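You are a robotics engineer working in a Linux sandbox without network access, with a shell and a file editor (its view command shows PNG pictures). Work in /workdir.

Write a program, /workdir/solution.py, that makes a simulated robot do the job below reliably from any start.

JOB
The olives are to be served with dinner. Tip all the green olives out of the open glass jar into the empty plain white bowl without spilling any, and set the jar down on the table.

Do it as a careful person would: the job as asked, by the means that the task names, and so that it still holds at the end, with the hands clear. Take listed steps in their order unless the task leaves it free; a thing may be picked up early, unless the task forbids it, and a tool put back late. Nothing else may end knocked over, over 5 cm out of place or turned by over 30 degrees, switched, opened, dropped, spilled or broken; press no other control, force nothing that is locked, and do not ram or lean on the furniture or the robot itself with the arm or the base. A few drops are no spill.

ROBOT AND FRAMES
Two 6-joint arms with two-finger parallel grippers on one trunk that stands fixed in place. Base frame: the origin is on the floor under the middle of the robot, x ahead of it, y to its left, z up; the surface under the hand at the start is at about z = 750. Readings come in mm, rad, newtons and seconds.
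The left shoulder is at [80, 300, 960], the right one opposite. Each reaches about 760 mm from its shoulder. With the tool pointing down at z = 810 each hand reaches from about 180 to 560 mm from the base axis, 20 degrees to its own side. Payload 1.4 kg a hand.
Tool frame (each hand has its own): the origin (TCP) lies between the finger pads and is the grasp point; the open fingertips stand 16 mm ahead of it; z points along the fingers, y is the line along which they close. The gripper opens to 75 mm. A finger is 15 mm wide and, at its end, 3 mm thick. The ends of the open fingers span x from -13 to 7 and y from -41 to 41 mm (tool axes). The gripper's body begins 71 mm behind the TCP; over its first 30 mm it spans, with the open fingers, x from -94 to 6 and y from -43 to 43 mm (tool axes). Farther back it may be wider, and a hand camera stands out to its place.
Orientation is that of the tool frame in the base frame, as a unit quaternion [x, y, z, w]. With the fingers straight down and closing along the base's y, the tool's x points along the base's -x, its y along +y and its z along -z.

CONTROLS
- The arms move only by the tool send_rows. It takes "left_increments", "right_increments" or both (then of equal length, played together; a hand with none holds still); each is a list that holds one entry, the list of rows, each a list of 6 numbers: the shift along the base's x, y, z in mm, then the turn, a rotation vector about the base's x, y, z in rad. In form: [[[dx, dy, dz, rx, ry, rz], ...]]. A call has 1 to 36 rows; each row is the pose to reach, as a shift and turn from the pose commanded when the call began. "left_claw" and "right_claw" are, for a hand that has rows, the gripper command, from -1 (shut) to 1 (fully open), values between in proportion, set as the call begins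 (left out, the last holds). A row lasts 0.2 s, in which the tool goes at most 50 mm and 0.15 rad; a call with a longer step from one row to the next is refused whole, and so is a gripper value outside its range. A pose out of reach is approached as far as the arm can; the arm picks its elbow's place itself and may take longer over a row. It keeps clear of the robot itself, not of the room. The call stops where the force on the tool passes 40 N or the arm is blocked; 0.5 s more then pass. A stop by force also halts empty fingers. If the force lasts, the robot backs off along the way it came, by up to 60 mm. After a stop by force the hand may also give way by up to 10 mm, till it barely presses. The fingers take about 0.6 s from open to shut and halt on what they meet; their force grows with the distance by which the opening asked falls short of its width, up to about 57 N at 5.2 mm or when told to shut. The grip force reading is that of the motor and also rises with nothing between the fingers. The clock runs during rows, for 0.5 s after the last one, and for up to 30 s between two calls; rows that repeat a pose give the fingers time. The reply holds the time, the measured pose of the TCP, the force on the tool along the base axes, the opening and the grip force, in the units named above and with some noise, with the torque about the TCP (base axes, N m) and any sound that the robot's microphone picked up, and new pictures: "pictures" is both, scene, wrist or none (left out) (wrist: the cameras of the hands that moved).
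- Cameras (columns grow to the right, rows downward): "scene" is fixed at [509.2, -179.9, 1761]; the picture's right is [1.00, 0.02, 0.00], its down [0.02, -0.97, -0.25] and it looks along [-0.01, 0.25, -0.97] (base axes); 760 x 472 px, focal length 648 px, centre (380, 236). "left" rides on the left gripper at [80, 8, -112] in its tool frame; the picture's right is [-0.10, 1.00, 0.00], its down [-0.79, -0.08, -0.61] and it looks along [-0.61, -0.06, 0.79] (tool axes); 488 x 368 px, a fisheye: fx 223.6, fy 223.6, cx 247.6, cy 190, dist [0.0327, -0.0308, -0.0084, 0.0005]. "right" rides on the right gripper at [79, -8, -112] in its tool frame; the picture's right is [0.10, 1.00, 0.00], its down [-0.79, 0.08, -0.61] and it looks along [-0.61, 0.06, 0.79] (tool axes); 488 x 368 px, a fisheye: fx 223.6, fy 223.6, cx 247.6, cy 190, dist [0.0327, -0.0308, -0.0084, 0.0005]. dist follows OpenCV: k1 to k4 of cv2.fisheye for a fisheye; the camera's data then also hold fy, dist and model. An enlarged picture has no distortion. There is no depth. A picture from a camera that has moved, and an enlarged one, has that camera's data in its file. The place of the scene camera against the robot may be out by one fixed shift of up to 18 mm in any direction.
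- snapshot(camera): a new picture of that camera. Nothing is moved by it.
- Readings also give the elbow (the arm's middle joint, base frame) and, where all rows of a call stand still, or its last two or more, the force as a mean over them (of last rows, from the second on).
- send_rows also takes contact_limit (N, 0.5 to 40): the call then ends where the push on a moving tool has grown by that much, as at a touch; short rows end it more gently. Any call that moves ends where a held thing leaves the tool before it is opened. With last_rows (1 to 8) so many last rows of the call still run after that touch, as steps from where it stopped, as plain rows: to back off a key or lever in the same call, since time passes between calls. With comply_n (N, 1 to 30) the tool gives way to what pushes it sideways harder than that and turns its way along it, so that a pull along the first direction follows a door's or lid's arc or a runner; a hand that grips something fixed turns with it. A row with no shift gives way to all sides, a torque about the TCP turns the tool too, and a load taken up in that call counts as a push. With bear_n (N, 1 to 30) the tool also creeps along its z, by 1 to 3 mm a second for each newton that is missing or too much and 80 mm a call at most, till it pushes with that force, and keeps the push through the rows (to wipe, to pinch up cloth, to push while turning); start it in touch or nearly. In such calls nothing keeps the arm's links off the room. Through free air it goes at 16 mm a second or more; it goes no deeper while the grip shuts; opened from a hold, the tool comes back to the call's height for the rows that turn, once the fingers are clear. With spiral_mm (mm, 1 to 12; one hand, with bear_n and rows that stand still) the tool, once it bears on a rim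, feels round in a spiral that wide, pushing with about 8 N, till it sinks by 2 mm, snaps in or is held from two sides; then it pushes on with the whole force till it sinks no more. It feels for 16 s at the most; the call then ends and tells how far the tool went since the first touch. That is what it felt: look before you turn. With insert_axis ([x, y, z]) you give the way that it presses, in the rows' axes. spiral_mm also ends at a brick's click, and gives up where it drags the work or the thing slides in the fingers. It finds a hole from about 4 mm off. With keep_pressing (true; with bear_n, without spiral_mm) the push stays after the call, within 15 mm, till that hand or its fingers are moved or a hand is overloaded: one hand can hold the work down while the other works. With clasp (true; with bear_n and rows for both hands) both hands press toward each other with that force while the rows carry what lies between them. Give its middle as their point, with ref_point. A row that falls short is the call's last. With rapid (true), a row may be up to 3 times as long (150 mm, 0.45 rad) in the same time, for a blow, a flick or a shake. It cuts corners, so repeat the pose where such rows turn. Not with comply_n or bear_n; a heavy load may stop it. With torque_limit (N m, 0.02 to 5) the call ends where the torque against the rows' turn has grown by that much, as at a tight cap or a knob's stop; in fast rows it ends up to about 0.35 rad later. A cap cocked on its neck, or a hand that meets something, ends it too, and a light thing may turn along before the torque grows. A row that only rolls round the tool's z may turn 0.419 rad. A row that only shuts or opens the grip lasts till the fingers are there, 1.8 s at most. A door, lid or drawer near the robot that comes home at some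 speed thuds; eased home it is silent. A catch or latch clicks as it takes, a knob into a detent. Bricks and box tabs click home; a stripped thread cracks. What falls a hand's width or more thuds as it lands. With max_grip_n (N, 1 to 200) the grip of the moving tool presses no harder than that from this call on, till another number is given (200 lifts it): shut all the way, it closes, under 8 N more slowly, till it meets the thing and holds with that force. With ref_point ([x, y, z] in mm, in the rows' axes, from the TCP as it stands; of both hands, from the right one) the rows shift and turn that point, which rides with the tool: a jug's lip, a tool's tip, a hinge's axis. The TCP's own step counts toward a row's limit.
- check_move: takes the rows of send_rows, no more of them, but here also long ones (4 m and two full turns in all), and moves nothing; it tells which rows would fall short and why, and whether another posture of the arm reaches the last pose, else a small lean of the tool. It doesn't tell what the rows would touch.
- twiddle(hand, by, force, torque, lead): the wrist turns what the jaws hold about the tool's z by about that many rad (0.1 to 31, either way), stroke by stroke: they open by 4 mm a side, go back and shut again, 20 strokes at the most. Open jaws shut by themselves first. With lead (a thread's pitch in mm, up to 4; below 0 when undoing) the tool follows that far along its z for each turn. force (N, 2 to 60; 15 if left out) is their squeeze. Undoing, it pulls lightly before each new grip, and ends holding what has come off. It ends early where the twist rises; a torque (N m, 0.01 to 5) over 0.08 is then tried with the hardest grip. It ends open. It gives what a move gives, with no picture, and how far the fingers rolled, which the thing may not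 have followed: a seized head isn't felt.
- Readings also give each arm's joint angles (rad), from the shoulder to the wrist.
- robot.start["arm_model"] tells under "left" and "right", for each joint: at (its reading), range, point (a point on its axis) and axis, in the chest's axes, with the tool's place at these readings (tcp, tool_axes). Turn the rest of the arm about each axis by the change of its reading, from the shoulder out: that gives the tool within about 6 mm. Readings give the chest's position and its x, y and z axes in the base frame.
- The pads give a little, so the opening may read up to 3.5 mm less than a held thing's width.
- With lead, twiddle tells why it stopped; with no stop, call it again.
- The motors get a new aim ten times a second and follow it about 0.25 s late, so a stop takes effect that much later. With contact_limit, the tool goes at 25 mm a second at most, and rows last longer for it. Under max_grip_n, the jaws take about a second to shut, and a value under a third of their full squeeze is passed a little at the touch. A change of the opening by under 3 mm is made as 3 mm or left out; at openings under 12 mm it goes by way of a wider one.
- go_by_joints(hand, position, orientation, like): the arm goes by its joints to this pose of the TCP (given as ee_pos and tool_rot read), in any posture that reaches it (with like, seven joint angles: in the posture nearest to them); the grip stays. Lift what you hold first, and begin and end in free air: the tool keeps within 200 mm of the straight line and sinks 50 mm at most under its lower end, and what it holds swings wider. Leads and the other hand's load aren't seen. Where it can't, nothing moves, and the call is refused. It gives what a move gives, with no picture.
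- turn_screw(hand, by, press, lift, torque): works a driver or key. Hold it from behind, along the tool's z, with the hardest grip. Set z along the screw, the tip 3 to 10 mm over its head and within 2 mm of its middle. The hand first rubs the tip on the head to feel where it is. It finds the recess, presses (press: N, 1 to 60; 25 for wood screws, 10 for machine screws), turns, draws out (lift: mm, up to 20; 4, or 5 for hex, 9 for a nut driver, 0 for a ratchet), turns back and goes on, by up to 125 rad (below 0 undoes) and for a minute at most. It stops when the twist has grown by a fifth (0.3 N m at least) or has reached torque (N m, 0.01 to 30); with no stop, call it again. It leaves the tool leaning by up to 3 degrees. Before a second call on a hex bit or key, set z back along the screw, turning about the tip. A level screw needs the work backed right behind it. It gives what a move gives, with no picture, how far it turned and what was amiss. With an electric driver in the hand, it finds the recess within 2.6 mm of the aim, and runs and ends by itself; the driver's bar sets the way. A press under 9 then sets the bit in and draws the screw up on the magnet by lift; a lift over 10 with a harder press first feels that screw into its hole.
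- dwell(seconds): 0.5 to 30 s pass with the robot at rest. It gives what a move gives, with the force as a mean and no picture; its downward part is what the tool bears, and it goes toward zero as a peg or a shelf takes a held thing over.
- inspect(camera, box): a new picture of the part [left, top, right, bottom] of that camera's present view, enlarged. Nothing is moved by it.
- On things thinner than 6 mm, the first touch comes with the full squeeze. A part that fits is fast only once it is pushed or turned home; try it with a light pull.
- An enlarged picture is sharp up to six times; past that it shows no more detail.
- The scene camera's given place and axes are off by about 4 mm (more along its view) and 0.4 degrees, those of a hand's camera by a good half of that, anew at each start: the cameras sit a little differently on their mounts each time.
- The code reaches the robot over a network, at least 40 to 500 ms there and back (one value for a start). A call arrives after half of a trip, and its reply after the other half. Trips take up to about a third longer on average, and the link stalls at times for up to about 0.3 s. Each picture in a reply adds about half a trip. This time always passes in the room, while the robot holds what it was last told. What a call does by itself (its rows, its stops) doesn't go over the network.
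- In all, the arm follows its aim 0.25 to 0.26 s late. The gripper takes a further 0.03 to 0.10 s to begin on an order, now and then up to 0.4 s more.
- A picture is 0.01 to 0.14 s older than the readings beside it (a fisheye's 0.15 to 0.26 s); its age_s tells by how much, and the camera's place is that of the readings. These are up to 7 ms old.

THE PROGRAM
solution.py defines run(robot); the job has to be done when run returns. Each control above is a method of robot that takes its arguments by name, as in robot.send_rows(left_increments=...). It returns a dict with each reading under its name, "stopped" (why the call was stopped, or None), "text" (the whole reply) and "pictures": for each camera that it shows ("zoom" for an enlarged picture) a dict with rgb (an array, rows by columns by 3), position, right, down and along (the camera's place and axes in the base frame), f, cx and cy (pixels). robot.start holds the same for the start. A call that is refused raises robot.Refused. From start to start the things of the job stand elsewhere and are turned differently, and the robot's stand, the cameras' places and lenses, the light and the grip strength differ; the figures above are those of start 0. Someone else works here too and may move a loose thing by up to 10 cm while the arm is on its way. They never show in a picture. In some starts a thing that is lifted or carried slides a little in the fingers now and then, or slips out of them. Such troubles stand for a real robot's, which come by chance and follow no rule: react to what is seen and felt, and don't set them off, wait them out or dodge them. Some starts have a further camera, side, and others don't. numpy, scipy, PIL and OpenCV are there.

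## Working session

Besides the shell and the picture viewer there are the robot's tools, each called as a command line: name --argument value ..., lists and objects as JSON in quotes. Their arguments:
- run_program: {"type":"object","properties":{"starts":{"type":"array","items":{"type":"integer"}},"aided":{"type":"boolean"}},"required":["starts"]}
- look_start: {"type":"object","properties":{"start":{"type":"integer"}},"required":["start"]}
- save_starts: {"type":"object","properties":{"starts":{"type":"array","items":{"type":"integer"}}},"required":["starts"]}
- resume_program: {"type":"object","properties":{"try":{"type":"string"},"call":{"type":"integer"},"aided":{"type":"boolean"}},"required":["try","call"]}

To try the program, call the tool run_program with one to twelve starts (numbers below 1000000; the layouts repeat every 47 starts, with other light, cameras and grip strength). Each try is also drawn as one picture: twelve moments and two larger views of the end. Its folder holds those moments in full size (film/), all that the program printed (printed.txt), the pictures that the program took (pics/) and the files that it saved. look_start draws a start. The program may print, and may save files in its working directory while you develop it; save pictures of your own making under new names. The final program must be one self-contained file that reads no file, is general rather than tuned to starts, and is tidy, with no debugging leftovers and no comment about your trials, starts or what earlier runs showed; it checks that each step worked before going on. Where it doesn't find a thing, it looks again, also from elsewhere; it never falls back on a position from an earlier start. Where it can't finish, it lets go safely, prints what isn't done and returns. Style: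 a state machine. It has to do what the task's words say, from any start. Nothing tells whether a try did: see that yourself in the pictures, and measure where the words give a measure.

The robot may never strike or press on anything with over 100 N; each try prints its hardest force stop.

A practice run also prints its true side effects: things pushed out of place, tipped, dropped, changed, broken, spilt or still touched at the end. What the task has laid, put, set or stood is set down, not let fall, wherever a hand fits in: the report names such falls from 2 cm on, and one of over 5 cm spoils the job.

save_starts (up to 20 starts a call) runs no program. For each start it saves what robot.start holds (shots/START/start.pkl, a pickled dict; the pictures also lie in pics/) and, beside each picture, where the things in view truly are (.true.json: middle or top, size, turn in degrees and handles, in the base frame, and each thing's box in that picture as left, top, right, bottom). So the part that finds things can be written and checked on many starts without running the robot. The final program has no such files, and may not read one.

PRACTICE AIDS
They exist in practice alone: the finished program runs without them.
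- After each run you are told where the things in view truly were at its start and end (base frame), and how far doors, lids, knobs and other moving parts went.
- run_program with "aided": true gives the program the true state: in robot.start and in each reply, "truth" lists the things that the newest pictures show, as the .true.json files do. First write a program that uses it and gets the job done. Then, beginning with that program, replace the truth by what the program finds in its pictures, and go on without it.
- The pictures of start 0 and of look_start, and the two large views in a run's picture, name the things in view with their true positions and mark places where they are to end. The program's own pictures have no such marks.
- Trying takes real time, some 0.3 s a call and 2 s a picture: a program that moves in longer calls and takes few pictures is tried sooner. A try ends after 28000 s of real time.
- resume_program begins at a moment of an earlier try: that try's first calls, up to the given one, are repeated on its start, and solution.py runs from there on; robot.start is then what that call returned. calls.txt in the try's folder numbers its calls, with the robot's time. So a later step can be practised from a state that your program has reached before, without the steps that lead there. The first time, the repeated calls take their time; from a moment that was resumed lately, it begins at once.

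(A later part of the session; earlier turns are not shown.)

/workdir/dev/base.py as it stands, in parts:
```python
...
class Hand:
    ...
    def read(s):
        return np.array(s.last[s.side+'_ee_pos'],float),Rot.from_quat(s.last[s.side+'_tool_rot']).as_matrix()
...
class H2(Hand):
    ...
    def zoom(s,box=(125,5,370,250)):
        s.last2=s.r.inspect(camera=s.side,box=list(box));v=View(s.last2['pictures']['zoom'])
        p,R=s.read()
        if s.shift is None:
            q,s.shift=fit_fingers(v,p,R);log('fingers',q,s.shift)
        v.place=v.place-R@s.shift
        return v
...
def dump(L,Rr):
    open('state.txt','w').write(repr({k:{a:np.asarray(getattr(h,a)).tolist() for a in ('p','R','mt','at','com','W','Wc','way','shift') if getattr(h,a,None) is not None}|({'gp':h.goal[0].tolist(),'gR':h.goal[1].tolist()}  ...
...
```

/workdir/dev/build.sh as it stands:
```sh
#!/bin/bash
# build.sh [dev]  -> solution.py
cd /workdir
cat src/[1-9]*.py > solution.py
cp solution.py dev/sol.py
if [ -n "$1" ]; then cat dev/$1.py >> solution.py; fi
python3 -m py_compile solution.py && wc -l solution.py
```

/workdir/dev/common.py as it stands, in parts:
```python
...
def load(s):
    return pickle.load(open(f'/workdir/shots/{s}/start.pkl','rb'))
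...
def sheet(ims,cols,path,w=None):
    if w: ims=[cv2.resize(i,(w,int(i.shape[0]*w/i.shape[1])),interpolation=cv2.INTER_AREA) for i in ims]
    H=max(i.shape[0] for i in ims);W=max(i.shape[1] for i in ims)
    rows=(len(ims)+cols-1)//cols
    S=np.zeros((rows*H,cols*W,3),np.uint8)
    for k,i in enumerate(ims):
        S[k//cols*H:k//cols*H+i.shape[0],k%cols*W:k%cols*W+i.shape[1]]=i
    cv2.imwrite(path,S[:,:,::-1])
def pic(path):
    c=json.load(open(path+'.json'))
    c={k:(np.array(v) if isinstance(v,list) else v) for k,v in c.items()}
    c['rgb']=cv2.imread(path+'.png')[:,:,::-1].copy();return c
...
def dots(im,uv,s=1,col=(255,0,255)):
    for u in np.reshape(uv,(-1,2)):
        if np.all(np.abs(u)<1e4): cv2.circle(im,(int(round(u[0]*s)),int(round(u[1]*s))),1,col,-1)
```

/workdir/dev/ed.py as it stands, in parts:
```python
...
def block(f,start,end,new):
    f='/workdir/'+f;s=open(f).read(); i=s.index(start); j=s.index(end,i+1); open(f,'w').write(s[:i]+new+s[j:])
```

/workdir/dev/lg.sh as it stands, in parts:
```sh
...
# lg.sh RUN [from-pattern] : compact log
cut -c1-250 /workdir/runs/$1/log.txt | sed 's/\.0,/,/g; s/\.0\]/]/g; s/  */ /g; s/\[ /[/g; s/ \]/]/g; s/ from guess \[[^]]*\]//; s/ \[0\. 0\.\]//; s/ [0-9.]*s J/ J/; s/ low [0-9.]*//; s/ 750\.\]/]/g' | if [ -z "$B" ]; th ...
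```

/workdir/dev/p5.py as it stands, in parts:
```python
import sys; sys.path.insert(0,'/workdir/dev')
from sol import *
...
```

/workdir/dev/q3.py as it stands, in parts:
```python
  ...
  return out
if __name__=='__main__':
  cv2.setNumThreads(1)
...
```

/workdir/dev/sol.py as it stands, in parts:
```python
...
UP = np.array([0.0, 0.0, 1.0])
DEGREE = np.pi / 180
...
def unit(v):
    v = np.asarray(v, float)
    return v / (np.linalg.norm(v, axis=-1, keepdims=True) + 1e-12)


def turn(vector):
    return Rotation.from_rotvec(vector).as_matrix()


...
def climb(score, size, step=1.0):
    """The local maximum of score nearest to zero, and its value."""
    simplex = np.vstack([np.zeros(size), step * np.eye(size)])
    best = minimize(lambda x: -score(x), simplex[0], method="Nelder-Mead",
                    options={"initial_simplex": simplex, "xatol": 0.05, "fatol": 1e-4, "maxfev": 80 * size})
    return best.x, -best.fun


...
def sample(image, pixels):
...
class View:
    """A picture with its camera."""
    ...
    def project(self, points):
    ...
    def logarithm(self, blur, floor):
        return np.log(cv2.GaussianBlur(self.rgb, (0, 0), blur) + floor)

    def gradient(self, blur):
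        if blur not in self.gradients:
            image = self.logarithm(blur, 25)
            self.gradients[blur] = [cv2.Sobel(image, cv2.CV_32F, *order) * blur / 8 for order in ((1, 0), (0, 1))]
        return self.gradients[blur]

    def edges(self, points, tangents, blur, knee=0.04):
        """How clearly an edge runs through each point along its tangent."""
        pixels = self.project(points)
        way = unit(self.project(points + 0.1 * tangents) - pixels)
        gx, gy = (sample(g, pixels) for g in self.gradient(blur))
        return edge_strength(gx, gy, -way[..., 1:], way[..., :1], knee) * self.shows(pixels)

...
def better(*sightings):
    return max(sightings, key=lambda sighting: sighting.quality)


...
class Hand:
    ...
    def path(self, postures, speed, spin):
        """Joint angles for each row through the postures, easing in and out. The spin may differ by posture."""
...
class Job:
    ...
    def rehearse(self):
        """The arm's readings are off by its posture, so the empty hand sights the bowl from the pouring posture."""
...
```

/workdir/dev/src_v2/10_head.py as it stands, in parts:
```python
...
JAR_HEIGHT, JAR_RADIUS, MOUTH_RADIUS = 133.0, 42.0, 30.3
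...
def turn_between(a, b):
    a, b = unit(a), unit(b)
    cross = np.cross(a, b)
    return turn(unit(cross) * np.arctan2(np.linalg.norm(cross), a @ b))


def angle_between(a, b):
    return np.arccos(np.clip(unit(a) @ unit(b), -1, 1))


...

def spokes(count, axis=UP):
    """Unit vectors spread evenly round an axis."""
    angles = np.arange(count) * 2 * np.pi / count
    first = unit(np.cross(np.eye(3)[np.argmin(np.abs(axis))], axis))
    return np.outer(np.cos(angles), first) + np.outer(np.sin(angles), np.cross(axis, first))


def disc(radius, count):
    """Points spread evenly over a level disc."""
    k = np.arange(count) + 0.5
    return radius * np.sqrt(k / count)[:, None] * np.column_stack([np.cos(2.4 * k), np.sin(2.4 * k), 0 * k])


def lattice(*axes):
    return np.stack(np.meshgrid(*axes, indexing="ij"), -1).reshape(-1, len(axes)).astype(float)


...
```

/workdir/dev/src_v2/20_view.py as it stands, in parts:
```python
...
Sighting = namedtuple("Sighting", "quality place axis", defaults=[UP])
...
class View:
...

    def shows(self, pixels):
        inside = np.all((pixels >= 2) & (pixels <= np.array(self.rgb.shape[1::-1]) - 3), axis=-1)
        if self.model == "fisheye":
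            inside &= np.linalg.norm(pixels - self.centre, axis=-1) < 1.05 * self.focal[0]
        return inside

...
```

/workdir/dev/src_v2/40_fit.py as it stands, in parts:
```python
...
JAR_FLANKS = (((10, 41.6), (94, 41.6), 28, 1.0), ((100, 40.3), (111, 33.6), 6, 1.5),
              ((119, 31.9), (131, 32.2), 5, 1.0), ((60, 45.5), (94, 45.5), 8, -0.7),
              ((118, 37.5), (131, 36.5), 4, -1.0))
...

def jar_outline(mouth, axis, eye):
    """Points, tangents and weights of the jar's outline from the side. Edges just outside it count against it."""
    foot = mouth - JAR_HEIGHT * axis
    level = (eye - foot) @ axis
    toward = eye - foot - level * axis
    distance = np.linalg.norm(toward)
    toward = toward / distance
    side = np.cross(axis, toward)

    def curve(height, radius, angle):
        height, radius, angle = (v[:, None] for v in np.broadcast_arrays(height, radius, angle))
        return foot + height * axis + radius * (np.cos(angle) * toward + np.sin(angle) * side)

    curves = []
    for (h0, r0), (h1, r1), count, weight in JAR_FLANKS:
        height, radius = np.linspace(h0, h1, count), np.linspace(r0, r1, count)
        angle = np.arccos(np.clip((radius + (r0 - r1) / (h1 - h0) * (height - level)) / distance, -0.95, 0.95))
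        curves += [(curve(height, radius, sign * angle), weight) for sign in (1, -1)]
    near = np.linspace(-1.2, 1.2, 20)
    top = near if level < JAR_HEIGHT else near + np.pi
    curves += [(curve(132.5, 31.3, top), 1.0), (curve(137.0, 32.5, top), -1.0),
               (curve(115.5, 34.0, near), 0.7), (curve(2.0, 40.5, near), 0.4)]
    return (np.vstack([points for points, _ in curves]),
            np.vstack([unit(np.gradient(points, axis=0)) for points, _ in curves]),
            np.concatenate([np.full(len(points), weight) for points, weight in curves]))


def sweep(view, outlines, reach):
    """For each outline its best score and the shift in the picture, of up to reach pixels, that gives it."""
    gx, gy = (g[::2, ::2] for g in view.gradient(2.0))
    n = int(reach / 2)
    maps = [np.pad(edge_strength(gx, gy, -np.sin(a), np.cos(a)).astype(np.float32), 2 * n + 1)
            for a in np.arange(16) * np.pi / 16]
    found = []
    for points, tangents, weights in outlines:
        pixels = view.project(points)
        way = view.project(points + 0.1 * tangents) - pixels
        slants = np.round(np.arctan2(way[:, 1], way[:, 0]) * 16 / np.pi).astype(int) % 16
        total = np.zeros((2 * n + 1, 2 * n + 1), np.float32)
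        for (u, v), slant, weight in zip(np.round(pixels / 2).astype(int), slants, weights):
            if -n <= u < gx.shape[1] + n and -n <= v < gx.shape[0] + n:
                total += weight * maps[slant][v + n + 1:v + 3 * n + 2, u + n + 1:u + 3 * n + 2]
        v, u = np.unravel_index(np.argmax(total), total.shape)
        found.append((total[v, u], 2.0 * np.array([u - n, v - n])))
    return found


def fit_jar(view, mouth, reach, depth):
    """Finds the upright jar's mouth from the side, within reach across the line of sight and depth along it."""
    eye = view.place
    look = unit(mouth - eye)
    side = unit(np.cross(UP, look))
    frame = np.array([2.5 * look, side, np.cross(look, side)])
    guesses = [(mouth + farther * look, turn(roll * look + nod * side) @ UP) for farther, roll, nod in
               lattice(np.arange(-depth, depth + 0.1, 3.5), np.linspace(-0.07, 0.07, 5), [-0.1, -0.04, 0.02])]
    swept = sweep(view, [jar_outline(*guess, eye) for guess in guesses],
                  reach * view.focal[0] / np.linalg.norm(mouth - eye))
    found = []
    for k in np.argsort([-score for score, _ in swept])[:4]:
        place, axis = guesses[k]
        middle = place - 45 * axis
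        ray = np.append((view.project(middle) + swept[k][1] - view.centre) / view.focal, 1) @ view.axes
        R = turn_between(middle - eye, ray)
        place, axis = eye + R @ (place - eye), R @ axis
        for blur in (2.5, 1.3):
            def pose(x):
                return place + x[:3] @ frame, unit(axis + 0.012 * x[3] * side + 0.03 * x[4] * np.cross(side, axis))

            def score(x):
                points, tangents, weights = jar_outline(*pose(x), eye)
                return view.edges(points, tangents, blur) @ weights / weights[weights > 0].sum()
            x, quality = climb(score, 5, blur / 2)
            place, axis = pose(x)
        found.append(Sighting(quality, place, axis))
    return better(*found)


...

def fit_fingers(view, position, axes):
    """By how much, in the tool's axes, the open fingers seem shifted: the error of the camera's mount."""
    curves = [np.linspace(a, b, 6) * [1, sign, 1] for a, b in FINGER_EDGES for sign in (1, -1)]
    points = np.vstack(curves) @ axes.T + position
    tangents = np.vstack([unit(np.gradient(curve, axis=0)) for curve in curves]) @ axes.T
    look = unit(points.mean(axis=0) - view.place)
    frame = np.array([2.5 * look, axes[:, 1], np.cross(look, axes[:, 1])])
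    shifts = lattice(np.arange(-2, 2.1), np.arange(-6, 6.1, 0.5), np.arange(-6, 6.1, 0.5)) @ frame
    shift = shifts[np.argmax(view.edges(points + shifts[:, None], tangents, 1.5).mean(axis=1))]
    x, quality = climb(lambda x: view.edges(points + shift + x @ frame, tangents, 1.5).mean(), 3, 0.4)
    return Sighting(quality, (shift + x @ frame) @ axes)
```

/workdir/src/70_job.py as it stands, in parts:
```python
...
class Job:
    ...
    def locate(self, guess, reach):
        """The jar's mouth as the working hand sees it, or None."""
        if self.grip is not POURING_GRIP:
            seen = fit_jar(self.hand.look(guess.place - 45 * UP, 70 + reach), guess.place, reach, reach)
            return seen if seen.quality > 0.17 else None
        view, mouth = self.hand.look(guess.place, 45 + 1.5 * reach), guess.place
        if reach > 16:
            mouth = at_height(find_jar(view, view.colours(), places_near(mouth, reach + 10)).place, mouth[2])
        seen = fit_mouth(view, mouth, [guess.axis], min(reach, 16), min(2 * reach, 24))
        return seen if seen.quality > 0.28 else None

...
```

View /workdir/view/a.png

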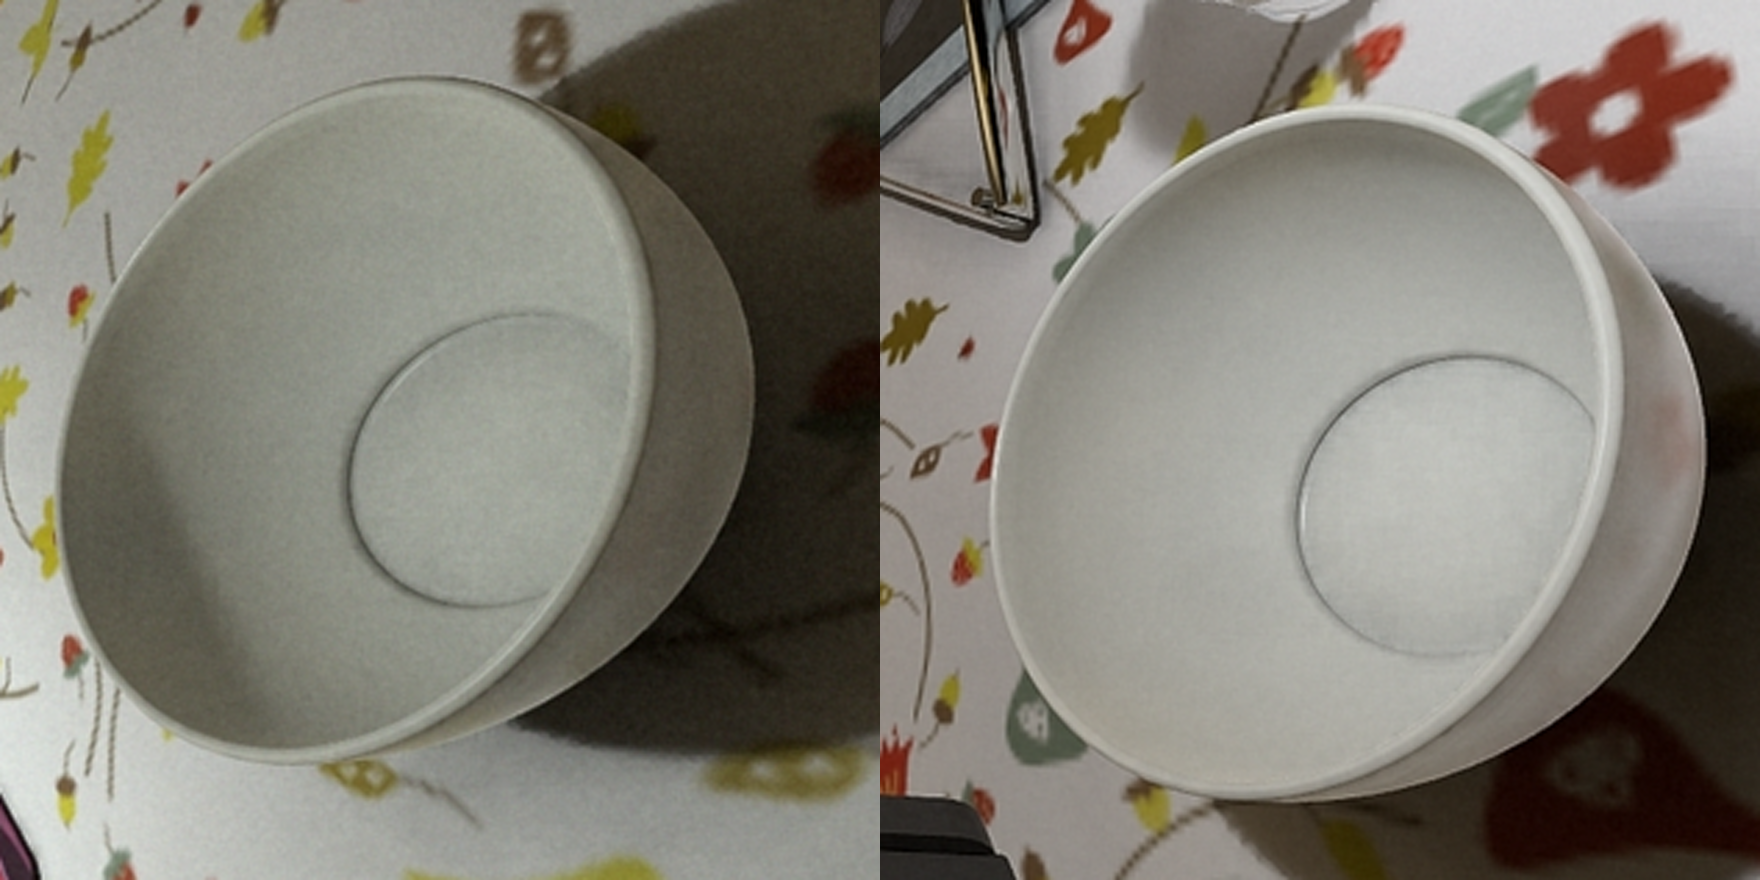

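```bash
cd /workdir; dev/build.sh x10 >/dev/null; cat > dev/b1.py <<'E'
import sys; sys.path.insert(0,'/workdir/dev')
from sol import *
from common import pic,dots,sheet
import glob,re,time,pickle
np.set_printoptions(suppress=True,precision=1,linewidth=200)
def data(run='044'):
    D=[]
    for d in sorted(glob.glob(f'/workdir/runs/{run}_start*')):
        f=sorted(glob.glob(d+'/pics/*zoom.json'))[-1][:-5]
        L=open(d+'/log.txt').read()
        b=np.array([float(x) for x in re.search(r'== rehearse.*bowl \[([^\]]*)\]',L).group(1).split()])
        t=np.array(eval(re.findall(r' B(\[[^\]]*\])',L)[-1]))
        D.append((d.split('start')[-1],pic(f),b+68*UP,t+34*UP))
    return D
def outline(rim,axis,eye,S):
    rr,rz,hc,Rs,lip=S
    toward=unit(np.cross(np.cross(axis,eye-rim),axis)); side=np.cross(axis,toward)
    def arc(a,u,v): return np.outer(np.cos(a),u)+np.outer(np.sin(a),v)
    o=arc(np.arange(64)*2*np.pi/64,toward,side)
    p=rim-lip*axis+(74.5-lip)*o
    n=unit(np.cross(p-eye,np.cross(axis,o)))
    n*=np.sign(np.sum(n*o,axis=1))[:,None]
    A=p+lip*n
    B=rim-(68-rz)*axis+rr*arc(np.linspace(-1.4,1.4,24),-toward,side)
    c=rim-(68-hc)*axis; d=np.linalg.norm(eye-c); l=(eye-c)/d
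    C=c+Rs**2/d*l+Rs*np.sqrt(1-(Rs/d)**2)*arc(np.linspace(-1.0,1.0,24),np.cross(side,l),side)
    return A,B,C
def score(v,rim,axis,S,blur):
    A,B,C=outline(rim,axis,v.place,S)
    e=lambda P:v.edges(P,unit(np.gradient(P,axis=0)),blur,knee=0.015).mean()
    key=('d',blur)
    if key not in v.gradients: v.gradients[key]=(v.logarithm(2*blur+1,25)-v.logarithm(blur*.7,25)).mean(axis=-1)
    b=np.tanh(sample(v.gradients[key],v.project(B))/0.06).mean()
    return np.array([e(A),b,e(C)])
W=np.array([.5,.3,.2])
def refine(v,rim,axis,S,blur,W=W,step=1):
    eye=v.place;look=unit(rim-eye);side=unit(np.cross(UP,look));frame=np.array([2.5*look,side,np.cross(look,side)])
    pose=lambda x:(rim+x[:3]@frame,unit(axis+0.02*(x[3]*side+x[4]*np.cross(side,axis))))
    x,q=climb(lambda x:score(v,*pose(x),S,blur)@W,5,blur*step)
    return (q,*pose(x))
if __name__=='__main__':
    D=data();S=np.array([36,7,63,72,2.2]);P=[]
    rng=np.random.default_rng(0)
    for s,c,b,t in D:
        v=View(c);best=[]
        for k in range(14):
            R=turn(rng.normal(size=3)*0.04)
            r=refine(v,v.place+R@(t+4*UP-v.place),R@UP,S,3.0,step=1.5); r=refine(v,*r[1:],S,1.3,W=np.array([1,0,0]));best.append(r)
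        P.append(max(best,key=lambda r:r[0]));print(s,P[-1][0].round(2),P[-1][1]-t,P[-1][2][:2]/DEGREE,flush=True)
    pickle.dump(P,open('/tmp/P.pkl','wb'))
    ims=[]
    for (s,c,b,t),p in zip(D,P):
        v=View(c);im=c['rgb'].copy()
        for X in outline(p[1],p[2],v.place,S):dots(im,v.project(X))
        ims.append(im[70:420,50:400])
    sheet(ims,4,'/workdir/view/a.png',440)
E
time python3 dev/b1.py
```

```text
0 0.79 [13.2  9.7 -7.8] [-0.9 -3.3]
1 0.49 [ 7.2  0.6 18.2] [-16.1   2.1]
10 0.78 [-7.9 -9.   8.7] [-3.   0.6]
13 0.78 [ -5.7 -13.4  -2.2] [1.9 0.1]
14 0.78 [-2.7 -1.6 -6.7] [1.5 1.6]
2 0.78 [-2.8 -8.3 -1.9] [-0.1  0.1]
21 0.79 [ 7.4  9.1 -8.6] [-0.2 -3.1]
3 0.79 [  4.1 -11.    0.1] [-3.3 -0.3]
34 0.78 [ 1.  -2.3 -7.5] [-0.1 -0.2]
36 0.8 [  6.7 -14.1  -2.5] [-1.8 -0.4]
45 0.5 [  1.1 -14.2  -3.7] [3.6 8. ]
8 0.8 [-5.9  0.5 -0.2] [ 0.7 -0.4]
real	0m40.012s
user	0m39.323s
sys	0m0.218s
```

View /workdir/view/a.png

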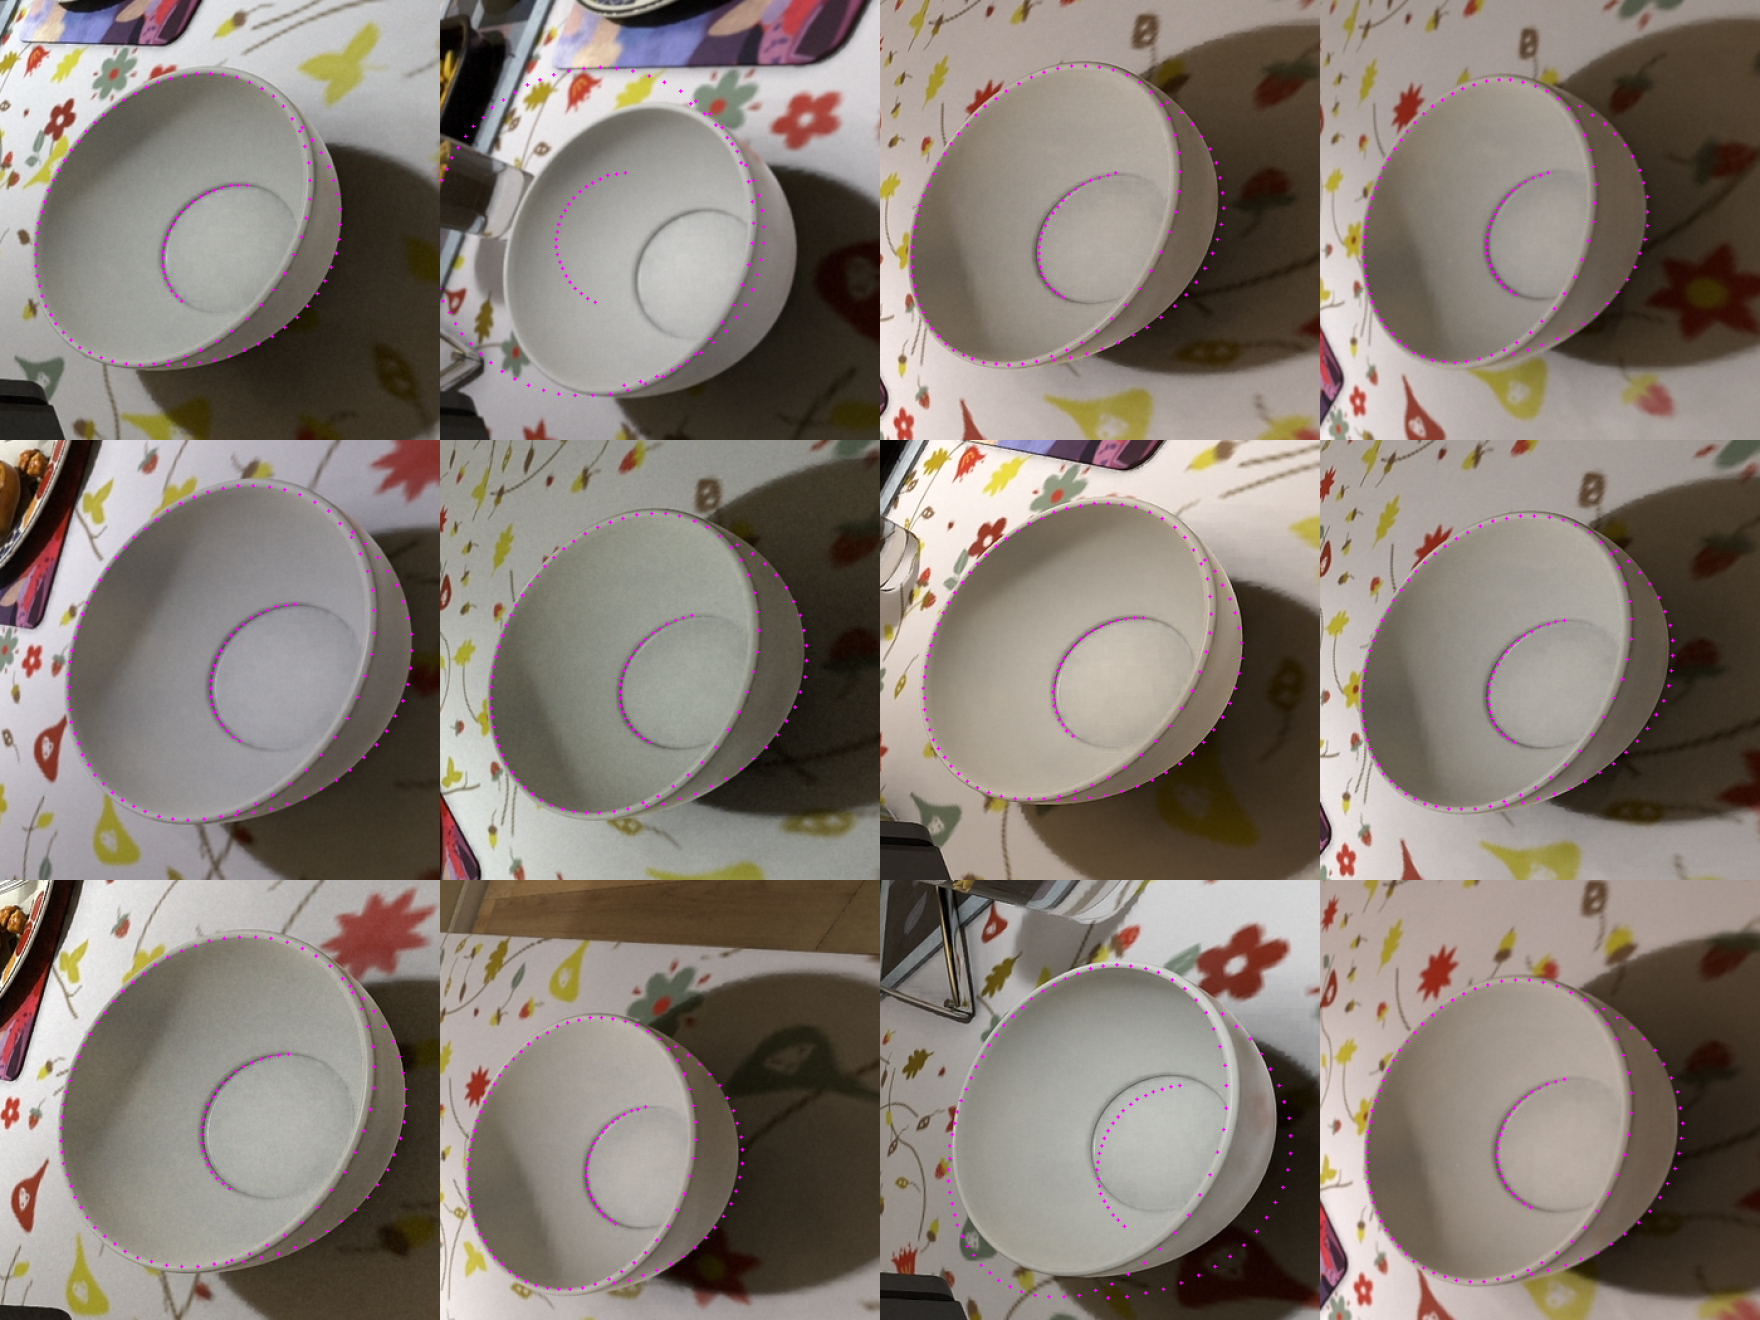

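```bash
cd /workdir; cat > dev/b2.py <<'E'
from b1 import *
D=data();P=pickle.load(open('/tmp/P.pkl','rb'))
def outline2(rim,axis,eye,S):
    rr,rz,hc,Rs,r1,z1=S
    toward=unit(np.cross(np.cross(axis,eye-rim),axis)); side=np.cross(axis,toward)
    def arc(a,u,v): return np.outer(np.cos(a),u)+np.outer(np.sin(a),v)
    o=arc(np.linspace(1.0,2*np.pi-1.0,48),toward,side);lip=2.0
    p=rim-lip*axis+(74.5-lip)*o
    n=unit(np.cross(p-eye,np.cross(axis,o)));n*=np.sign(np.sum(n*o,axis=1))[:,None]
    O=p+lip*n
    A=rim-(68-z1)*axis+r1*arc(np.arange(64)*2*np.pi/64,toward,side)
    B=rim-(68-rz)*axis+rr*arc(np.linspace(-1.5,1.5,24),-toward,side)
    c=rim-(68-hc)*axis; d=np.linalg.norm(eye-c); l=(eye-c)/d
    C=c+Rs**2/d*l+Rs*np.sqrt(1-(Rs/d)**2)*arc(np.linspace(-1.0,1.0,24),np.cross(side,l),side)
    return O,A,B,C
def sc(v,rim,axis,S,blur):
    return np.array([v.edges(P,unit(np.gradient(P,axis=0)),b,knee=0.03).mean() for P,b in zip(outline2(rim,axis,v.place,S),(0.8,blur,blur,blur))])
def ref(v,rim,axis,S,blur,W):
    eye=v.place;look=unit(rim-eye);side=unit(np.cross(UP,look));frame=np.array([2.5*look,side,np.cross(look,side)])
    pose=lambda x:(rim+x[:3]@frame,unit(axis+0.02*(x[3]*side+x[4]*np.cross(side,axis))))
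    x,q=climb(lambda x:sc(v,*pose(x),S,blur)@W,5,blur/2)
    return (q,*pose(x))
G=[(s,View(c),t,p) for (s,c,b,t),p in zip(D,P) if p[0]>.7]
Q=[(0,v.place+(p[1]-v.place)*0.978,p[2]) for s,v,t,p in G]
S=np.array([34.3,8.3,62,68.5,73,64.5])
for it in range(8):
    W=np.array([0 if it<2 else .3,.4,.2,.2]);blur=2 if it<2 else 1.3
    Q=[ref(v,*q[1:],S,blur,W) for (s,v,t,p),q in zip(G,Q)]
    x,f=climb(lambda x:np.mean([sc(v,v.place+(q[1]-v.place)*(1+x[6]/100),q[2],np.array([0,68,68,0,0,68])+(S+x[:6]-[0,68,68,0,0,68])*(1+x[6]/100),blur)@W for (s,v,t,p),q in zip(G,Q)]),7,1.0)
    k=1+x[6]/100 if it>=2 else 1
    S=np.array([0,68,68,0,0,68])+(S+x[:6]-[0,68,68,0,0,68])*k;Q=[(q[0],v.place+(q[1]-v.place)*k,q[2]) for (s,v,t,p),q in zip(G,Q)];print(S,round(f,3),k,flush=True)
ims=[]
for (s,v,t,p),q in zip(G,Q):
    print(s,100*sc(v,*q[1:],S,1.3),q[1]-t,q[2][:2]/DEGREE)
    im=cv2.resize(v.rgb.astype(np.uint8),None,fx=2,fy=2,interpolation=cv2.INTER_CUBIC)
    for X,col in zip(outline2(q[1],q[2],v.place,S),((255,0,0),(0,0,255),(255,0,255),(255,0,255))):dots(im,v.project(X)+.25,2,col)
    ims.append(im[180:800,140:760])
sheet(ims[:6],3,'/workdir/view/a.png')
E
time python3 dev/b2.py
```

```text
[31.9 10.9 70.7 73.4 72.6 65.1] 0.543 1
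[31.9 10.7 71.  73.6 72.5 65.3] 0.563 1
[32.3 10.5 70.8 73.6 72.9 65.9] 0.699 1.0012357414261548
[32.6 10.6 71.  73.6 73.1 66.2] 0.713 0.9999784687987592
[32.6 10.8 71.  73.6 73.1 66.4] 0.719 0.9999874229314341
[32.6 10.8 71.1 73.7 73.2 66.6] 0.723 1.000230679286683
[32.6 10.9 71.2 73.7 73.2 66.6] 0.724 1.0000025402390504
[32.6 10.9 71.2 73.7 73.2 66.6] 0.725 1.0
0 [58.2 66.9 68.5 77.8] [ 7.   8.1 -3.1] [-0.7 -3.8]
10 [57.4 68.3 65.8 74.3] [-9.4 -4.6 12. ] [-3.1  1.1]
13 [54.6 66.6 63.2 72.4] [-8.7 -5.4  3.8] [2.9 0. ]
14 [55.7 65.3 71.3 78.1] [-10.1  -1.1   1.1] [2.6 1.1]
2 [55.5 68.  64.3 76. ] [-4.6 -1.3  3.7] [ 0.7 -0.2]
21 [58.8 66.8 66.4 79.9] [ 2.4  7.6 -5. ] [-0.1 -3.5]
3 [57.3 69.1 67.7 73.8] [ 1.9 -6.   4.4] [-2.6 -0.1]
34 [53.9 66.5 68.8 75.8] [-5.8 -1.3 -0.7] [0.9 1. ]
36 [59.1 67.6 64.6 74.2] [ 5.5 -8.3  1.3] [-0.7  0.3]
8 [58.9 68.6 63.2 76.4] [-7.7  4.5  2.5] [0.8 0.2]
real	0m19.490s
user	0m19.293s
sys	0m0.111s
```

View /workdir/view/a.png

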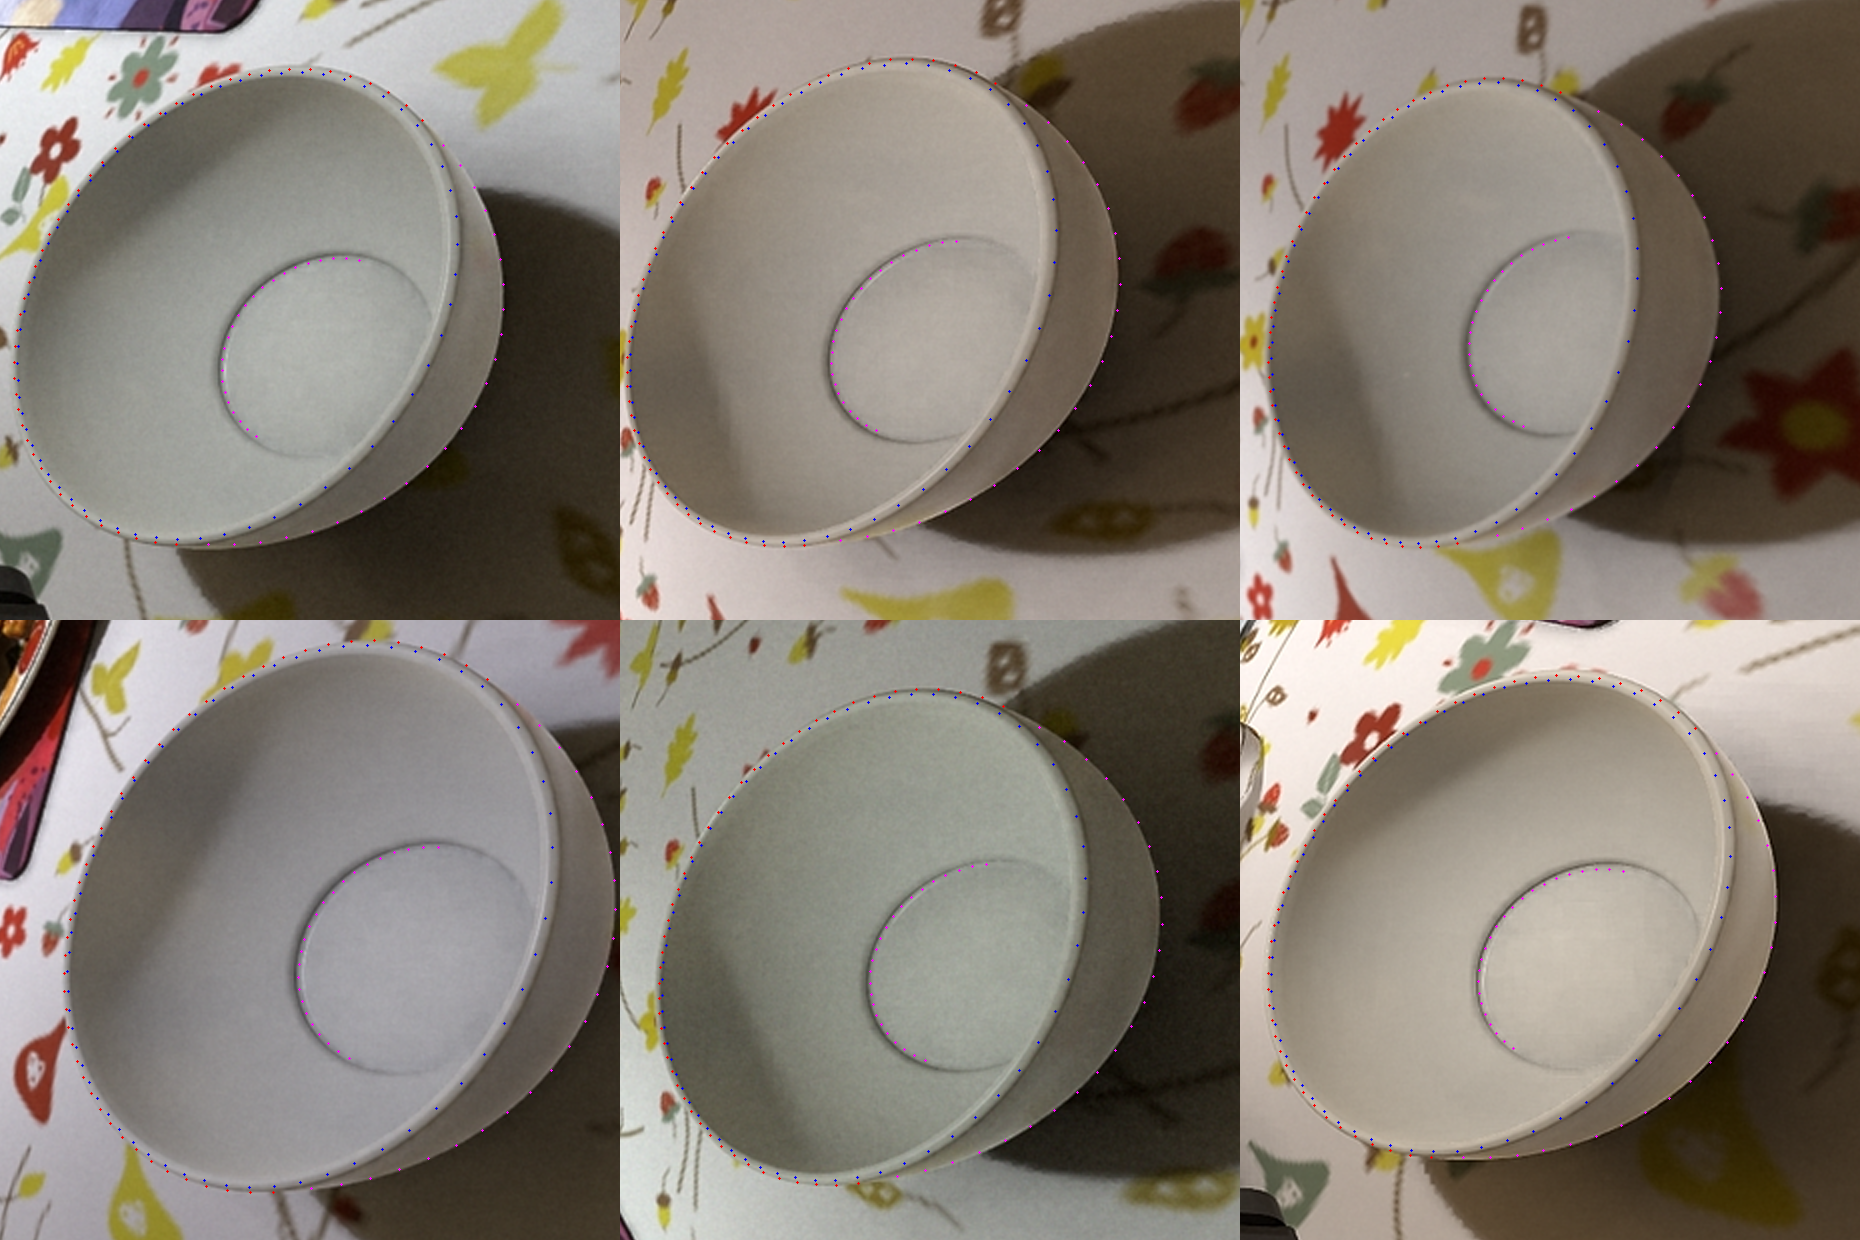

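```bash
cd /workdir; cp -r src dev/src_v3; python3 - <<'E'
import sys; sys.path.insert(0,'dev'); from ed import *
block('src/40_fit.py','def jar_outline','def sweep','''def outline_of(curves):
    """Points, tangents and weights from pairs of a curve and its weight."""
    return (np.vstack([points for points, _ in curves]),
            np.vstack([unit(np.gradient(points, axis=0)) for points, _ in curves]),
            np.concatenate([np.full(len(points), weight) for points, weight in curves]))


def jar_outline(mouth, axis, eye):
    """The jar's outline from the side. Edges just outside it count against it."""
    foot = mouth - JAR_HEIGHT * axis
    level = (eye - foot) @ axis
    toward = eye - foot - level * axis
    distance = np.linalg.norm(toward)
    toward = toward / distance
    side = np.cross(axis, toward)

    def curve(height, radius, angle):
        return foot + np.outer(height, axis) + np.reshape(radius, (-1, 1)) * arc(angle, toward, side)

    curves = []
    for (h0, r0), (h1, r1), count, weight in JAR_FLANKS:
        height, radius = np.linspace(h0, h1, count), np.linspace(r0, r1, count)
        angle = np.arccos(np.clip((radius + (r0 - r1) / (h1 - h0) * (height - level)) / distance, -0.95, 0.95))
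        curves += [(curve(height, radius, sign * angle), weight) for sign in (1, -1)]
    near = np.linspace(-1.2, 1.2, 20)
    top = near if level < JAR_HEIGHT else near + np.pi
    return outline_of(curves + [(curve(132.5, 31.3, top), 1.0), (curve(137.0, 32.5, top), -1.0),
                                (curve(115.5, 34.0, near), 0.7), (curve(2.0, 40.5, near), 0.4)])


def bowl_outline(rim, axis, eye):
    """The bowl from aslant: its rim, the far side of the ring on its bottom and its flank, which is part of a ball."""
    side = unit(np.cross(axis, eye - rim))
    away = np.cross(axis, side)
    middle, radius = rim + 3.2 * axis, 73.7
    look, sine = unit(middle - eye), radius / np.linalg.norm(middle - eye)
    flank = np.sqrt(1 - sine ** 2) * arc(np.linspace(-1, 1, 20), np.cross(look, side), side) - sine * look
    return outline_of([(rim - 1.4 * axis + 73.2 * spokes(64, axis), 1.0), (middle + radius * flank, 1.0),
                       (rim - 57.1 * axis + 32.6 * arc(np.linspace(-1.5, 1.5, 24), away, side), 1.0)])


''')
block('src/40_fit.py','def fit_jar','def fit_fingers','''def fit_outline(view, outline, top, reach, offsets):
    """Finds the top of an upright thing within reach across the line of sight.

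    Each offset to try holds a distance along that line, a roll round it and a nod towards the camera.
    """
    eye = view.place
    look = unit(top - eye)
    side = unit(np.cross(UP, look))
    frame = np.array([2.5 * look, side, np.cross(look, side)])
    guesses = [(top + farther * look, turn(roll * look + nod * side) @ UP) for farther, roll, nod in offsets]
    swept = sweep(view, [outline(*guess, eye) for guess in guesses], reach * view.focal[0] / np.linalg.norm(top - eye))
    found = []
    for k in np.argsort([-score for score, _ in swept])[:4]:
        place, axis = guesses[k]
        middle = place - 45 * axis
        ray = np.append((view.project(middle) + swept[k][1] - view.centre) / view.focal, 1) @ view.axes
        R = turn_between(middle - eye, ray)
        place, axis = eye + R @ (place - eye), R @ axis
        for blur in (2.5, 1.3):
            def pose(x):
                return place + x[:3] @ frame, unit(axis + 0.012 * x[3] * side + 0.03 * x[4] * np.cross(side, axis))

            def score(x):
                points, tangents, weights = outline(*pose(x), eye)
                return view.edges(points, tangents, blur) @ weights / weights[weights > 0].sum()
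            x, quality = climb(score, 5, blur / 2)
            place, axis = pose(x)
        found.append(Sighting(quality, place, axis))
    return better(*found)


def fit_jar(view, mouth, reach):
    offsets = lattice(np.arange(-reach, reach + 0.1, 3.5), np.linspace(-0.07, 0.07, 5), [-0.1, -0.04, 0.02])
    return fit_outline(view, jar_outline, mouth, reach, offsets)


def fit_bowl(view, rim):
    offsets = lattice(np.arange(-36, 37, 8), np.linspace(-0.12, 0.12, 5), np.linspace(-0.2, 0.2, 9))
    return fit_outline(view.facing(rim, 1.5, 440), bowl_outline, rim, 70, offsets)


''')
sub('src/10_head.py','''def spokes(count, axis=UP):
    """Unit vectors spread evenly round an axis."""
    angles = np.arange(count) * 2 * np.pi / count
    first = unit(np.cross(np.eye(3)[np.argmin(np.abs(axis))], axis))
    return np.outer(np.cos(angles), first) + np.outer(np.sin(angles), np.cross(axis, first))
''','''def arc(angles, first, second):
    return np.outer(np.cos(angles), first) + np.outer(np.sin(angles), second)


def spokes(count, axis=UP):
    """Unit vectors spread evenly round an axis."""
    first = unit(np.cross(np.eye(3)[np.argmin(np.abs(axis))], axis))
    return arc(np.arange(count) * 2 * np.pi / count, first, np.cross(axis, first))
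''')
sub('src/20_view.py','''    def shows(self, pixels):''','''    def facing(self, point, pixels_per_mm, size):
        """The picture as the camera would have taken it if turned to the point."""
        along = unit(point - self.place)
        right = unit(np.cross(self.axes[1], along))
        axes = np.array([right, np.cross(along, right), along])
        steps = (np.arange(size) + 0.5 - size / 2) / pixels_per_mm
        points = point + lattice(steps, steps) @ axes[1::-1]
        return View({"rgb": sample(self.rgb, self.project(points)).reshape(size, size, 3), "position": self.place,
                     "right": axes[0], "down": axes[1], "along": along, "cx": size / 2, "cy": size / 2,
                     "f": pixels_per_mm * np.linalg.norm(point - self.place)})

    def shows(self, pixels):''')
sub('src/70_job.py','guess.place, reach, reach)','guess.place, reach)')
E
dev/build.sh x10; cat > dev/b3.py <<'E'
from b1 import *
D=data();rng=np.random.default_rng(1);ims=[]
for s,c,b,t in D:
    t0=time.time();v=View(c);r=fit_bowl(v,b);dt=time.time()-t0
    out=f'{s:3} q {r.quality:.2f} {r.place-t} {r.axis[:2]/DEGREE} {dt:.1f}s |'
    for k in range(3):
        g=t+np.r_[25*unit(rng.normal(size=2)),0];w=fit_bowl(v,g);out+=f' {w.quality:.2f} {np.linalg.norm(w.place-r.place):.1f} {angle_between(w.axis,r.axis)/DEGREE:.1f};'
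    c2=dict(c);im=c['rgb'].copy()
    for k in range(120):
        p=v.project(r.place-38*r.axis+disc(48,120)[k]+rng.normal(size=3)*3)
        inside=cv2.pointPolygonTest(v.project(r.place+66*spokes(40,r.axis)).astype(np.float32),tuple(p),False)>0
        if inside: cv2.ellipse(im,(tuple(p),(24,18),rng.uniform(0,180)),tuple(int(x) for x in np.array([90,100,30])*rng.uniform(.4,1.2)),-1)
    c2['rgb']=im;w=fit_bowl(View(c2),b);out+=f' | filled {w.quality:.2f} {np.linalg.norm(w.place-r.place):.1f} {angle_between(w.axis,r.axis)/DEGREE:.1f}'
    m=fit_bowl(v,t+np.r_[110*unit(rng.normal(size=2)),0]);out+=f' | far {m.quality:.2f} {np.linalg.norm(m.place-r.place):.1f}'
    print(out,flush=True)
    dots(im,v.project(bowl_outline(w.place,w.axis,v.place)[0]));ims.append(im[70:420,50:400])
sheet(ims,4,'/workdir/view/a.png',400)
E
python3 dev/b3.py
```

```text
1238 solution.py
0   q 0.66 [ 6.5  8.5 -2.4] [-0.5 -3.6] 1.3s | 0.66 0.1 0.1; 0.66 0.1 0.0; 0.66 0.1 0.1; | filled 0.57 1.3 0.8 | far 0.37 54.0
1   q 0.63 [ 21.9   3.4 -25.5] [4.  0.5] 1.5s | 0.63 0.2 0.1; 0.63 0.4 0.1; 0.63 0.5 0.1; | filled 0.54 1.1 0.3 | far 0.26 103.7
10  q 0.63 [-9.2 -5.1 11.6] [-3.2  1.1] 1.6s | 0.63 0.2 0.1; 0.63 0.8 0.2; 0.63 0.3 0.1; | filled 0.53 1.4 0.8 | far 0.22 23.0
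13  q 0.61 [-8.7 -4.4  4.9] [ 3.1 -0.3] 1.4s | 0.62 0.2 0.1; 0.62 0.7 0.1; 0.62 0.5 0.2; | filled 0.53 1.3 0.7 | far 0.27 27.0
14  q 0.65 [-8.5 -1.3 -1.5] [2.  1.1] 1.5s | 0.65 0.2 0.1; 0.65 0.2 0.0; 0.65 0.7 0.2; | filled 0.54 0.4 0.7 | far 0.26 86.9
2   q 0.64 [-4.6 -1.6  3.5] [ 0.5 -0.2] 1.4s | 0.64 0.1 0.1; 0.64 0.1 0.0; 0.64 0.2 0.1; | filled 0.53 1.0 0.7 | far 0.34 144.7
21  q 0.65 [ 1.4  7.3 -3.7] [ 0.3 -3.1] 1.4s | 0.65 0.2 0.0; 0.64 1.3 0.6; 0.64 0.4 0.1; | filled 0.55 2.0 1.1 | far 0.23 84.4
3   q 0.64 [ 2.3 -7.   3.1] [-3.   0.2] 1.4s | 0.64 0.1 0.1; 0.65 0.0 0.0; 0.64 0.6 0.1; | filled 0.56 2.0 1.1 | far 0.24 159.6
34  q 0.65 [-5.1 -1.3 -1.4] [0.8 0.9] 1.3s | 0.65 0.3 0.2; 0.65 0.5 0.3; 0.65 0.3 0.1; | filled 0.54 3.1 1.8 | far 0.18 67.3
36  q 0.64 [ 4.9 -7.8  2.2] [-0.7 -0. ] 1.4s | 0.64 0.1 0.1; 0.64 0.2 0.2; 0.64 0.8 0.2; | filled 0.55 2.1 0.7 | far 0.32 86.2
45  q 0.60 [ 11.2  -7.5 -18.3] [0.1 4.1] 1.6s | 0.60 0.1 0.2; 0.60 0.2 0.1; 0.60 0.1 0.1; | filled 0.53 0.3 2.2 | far 0.38 45.8
8   q 0.64 [-7.9  4.6  3. ] [1.2 0.1] 1.3s | 0.64 0.4 0.1; 0.64 0.1 0.1; 0.64 0.2 0.1; | filled 0.53 0.5 0.7 | far 0.45 8.0
```

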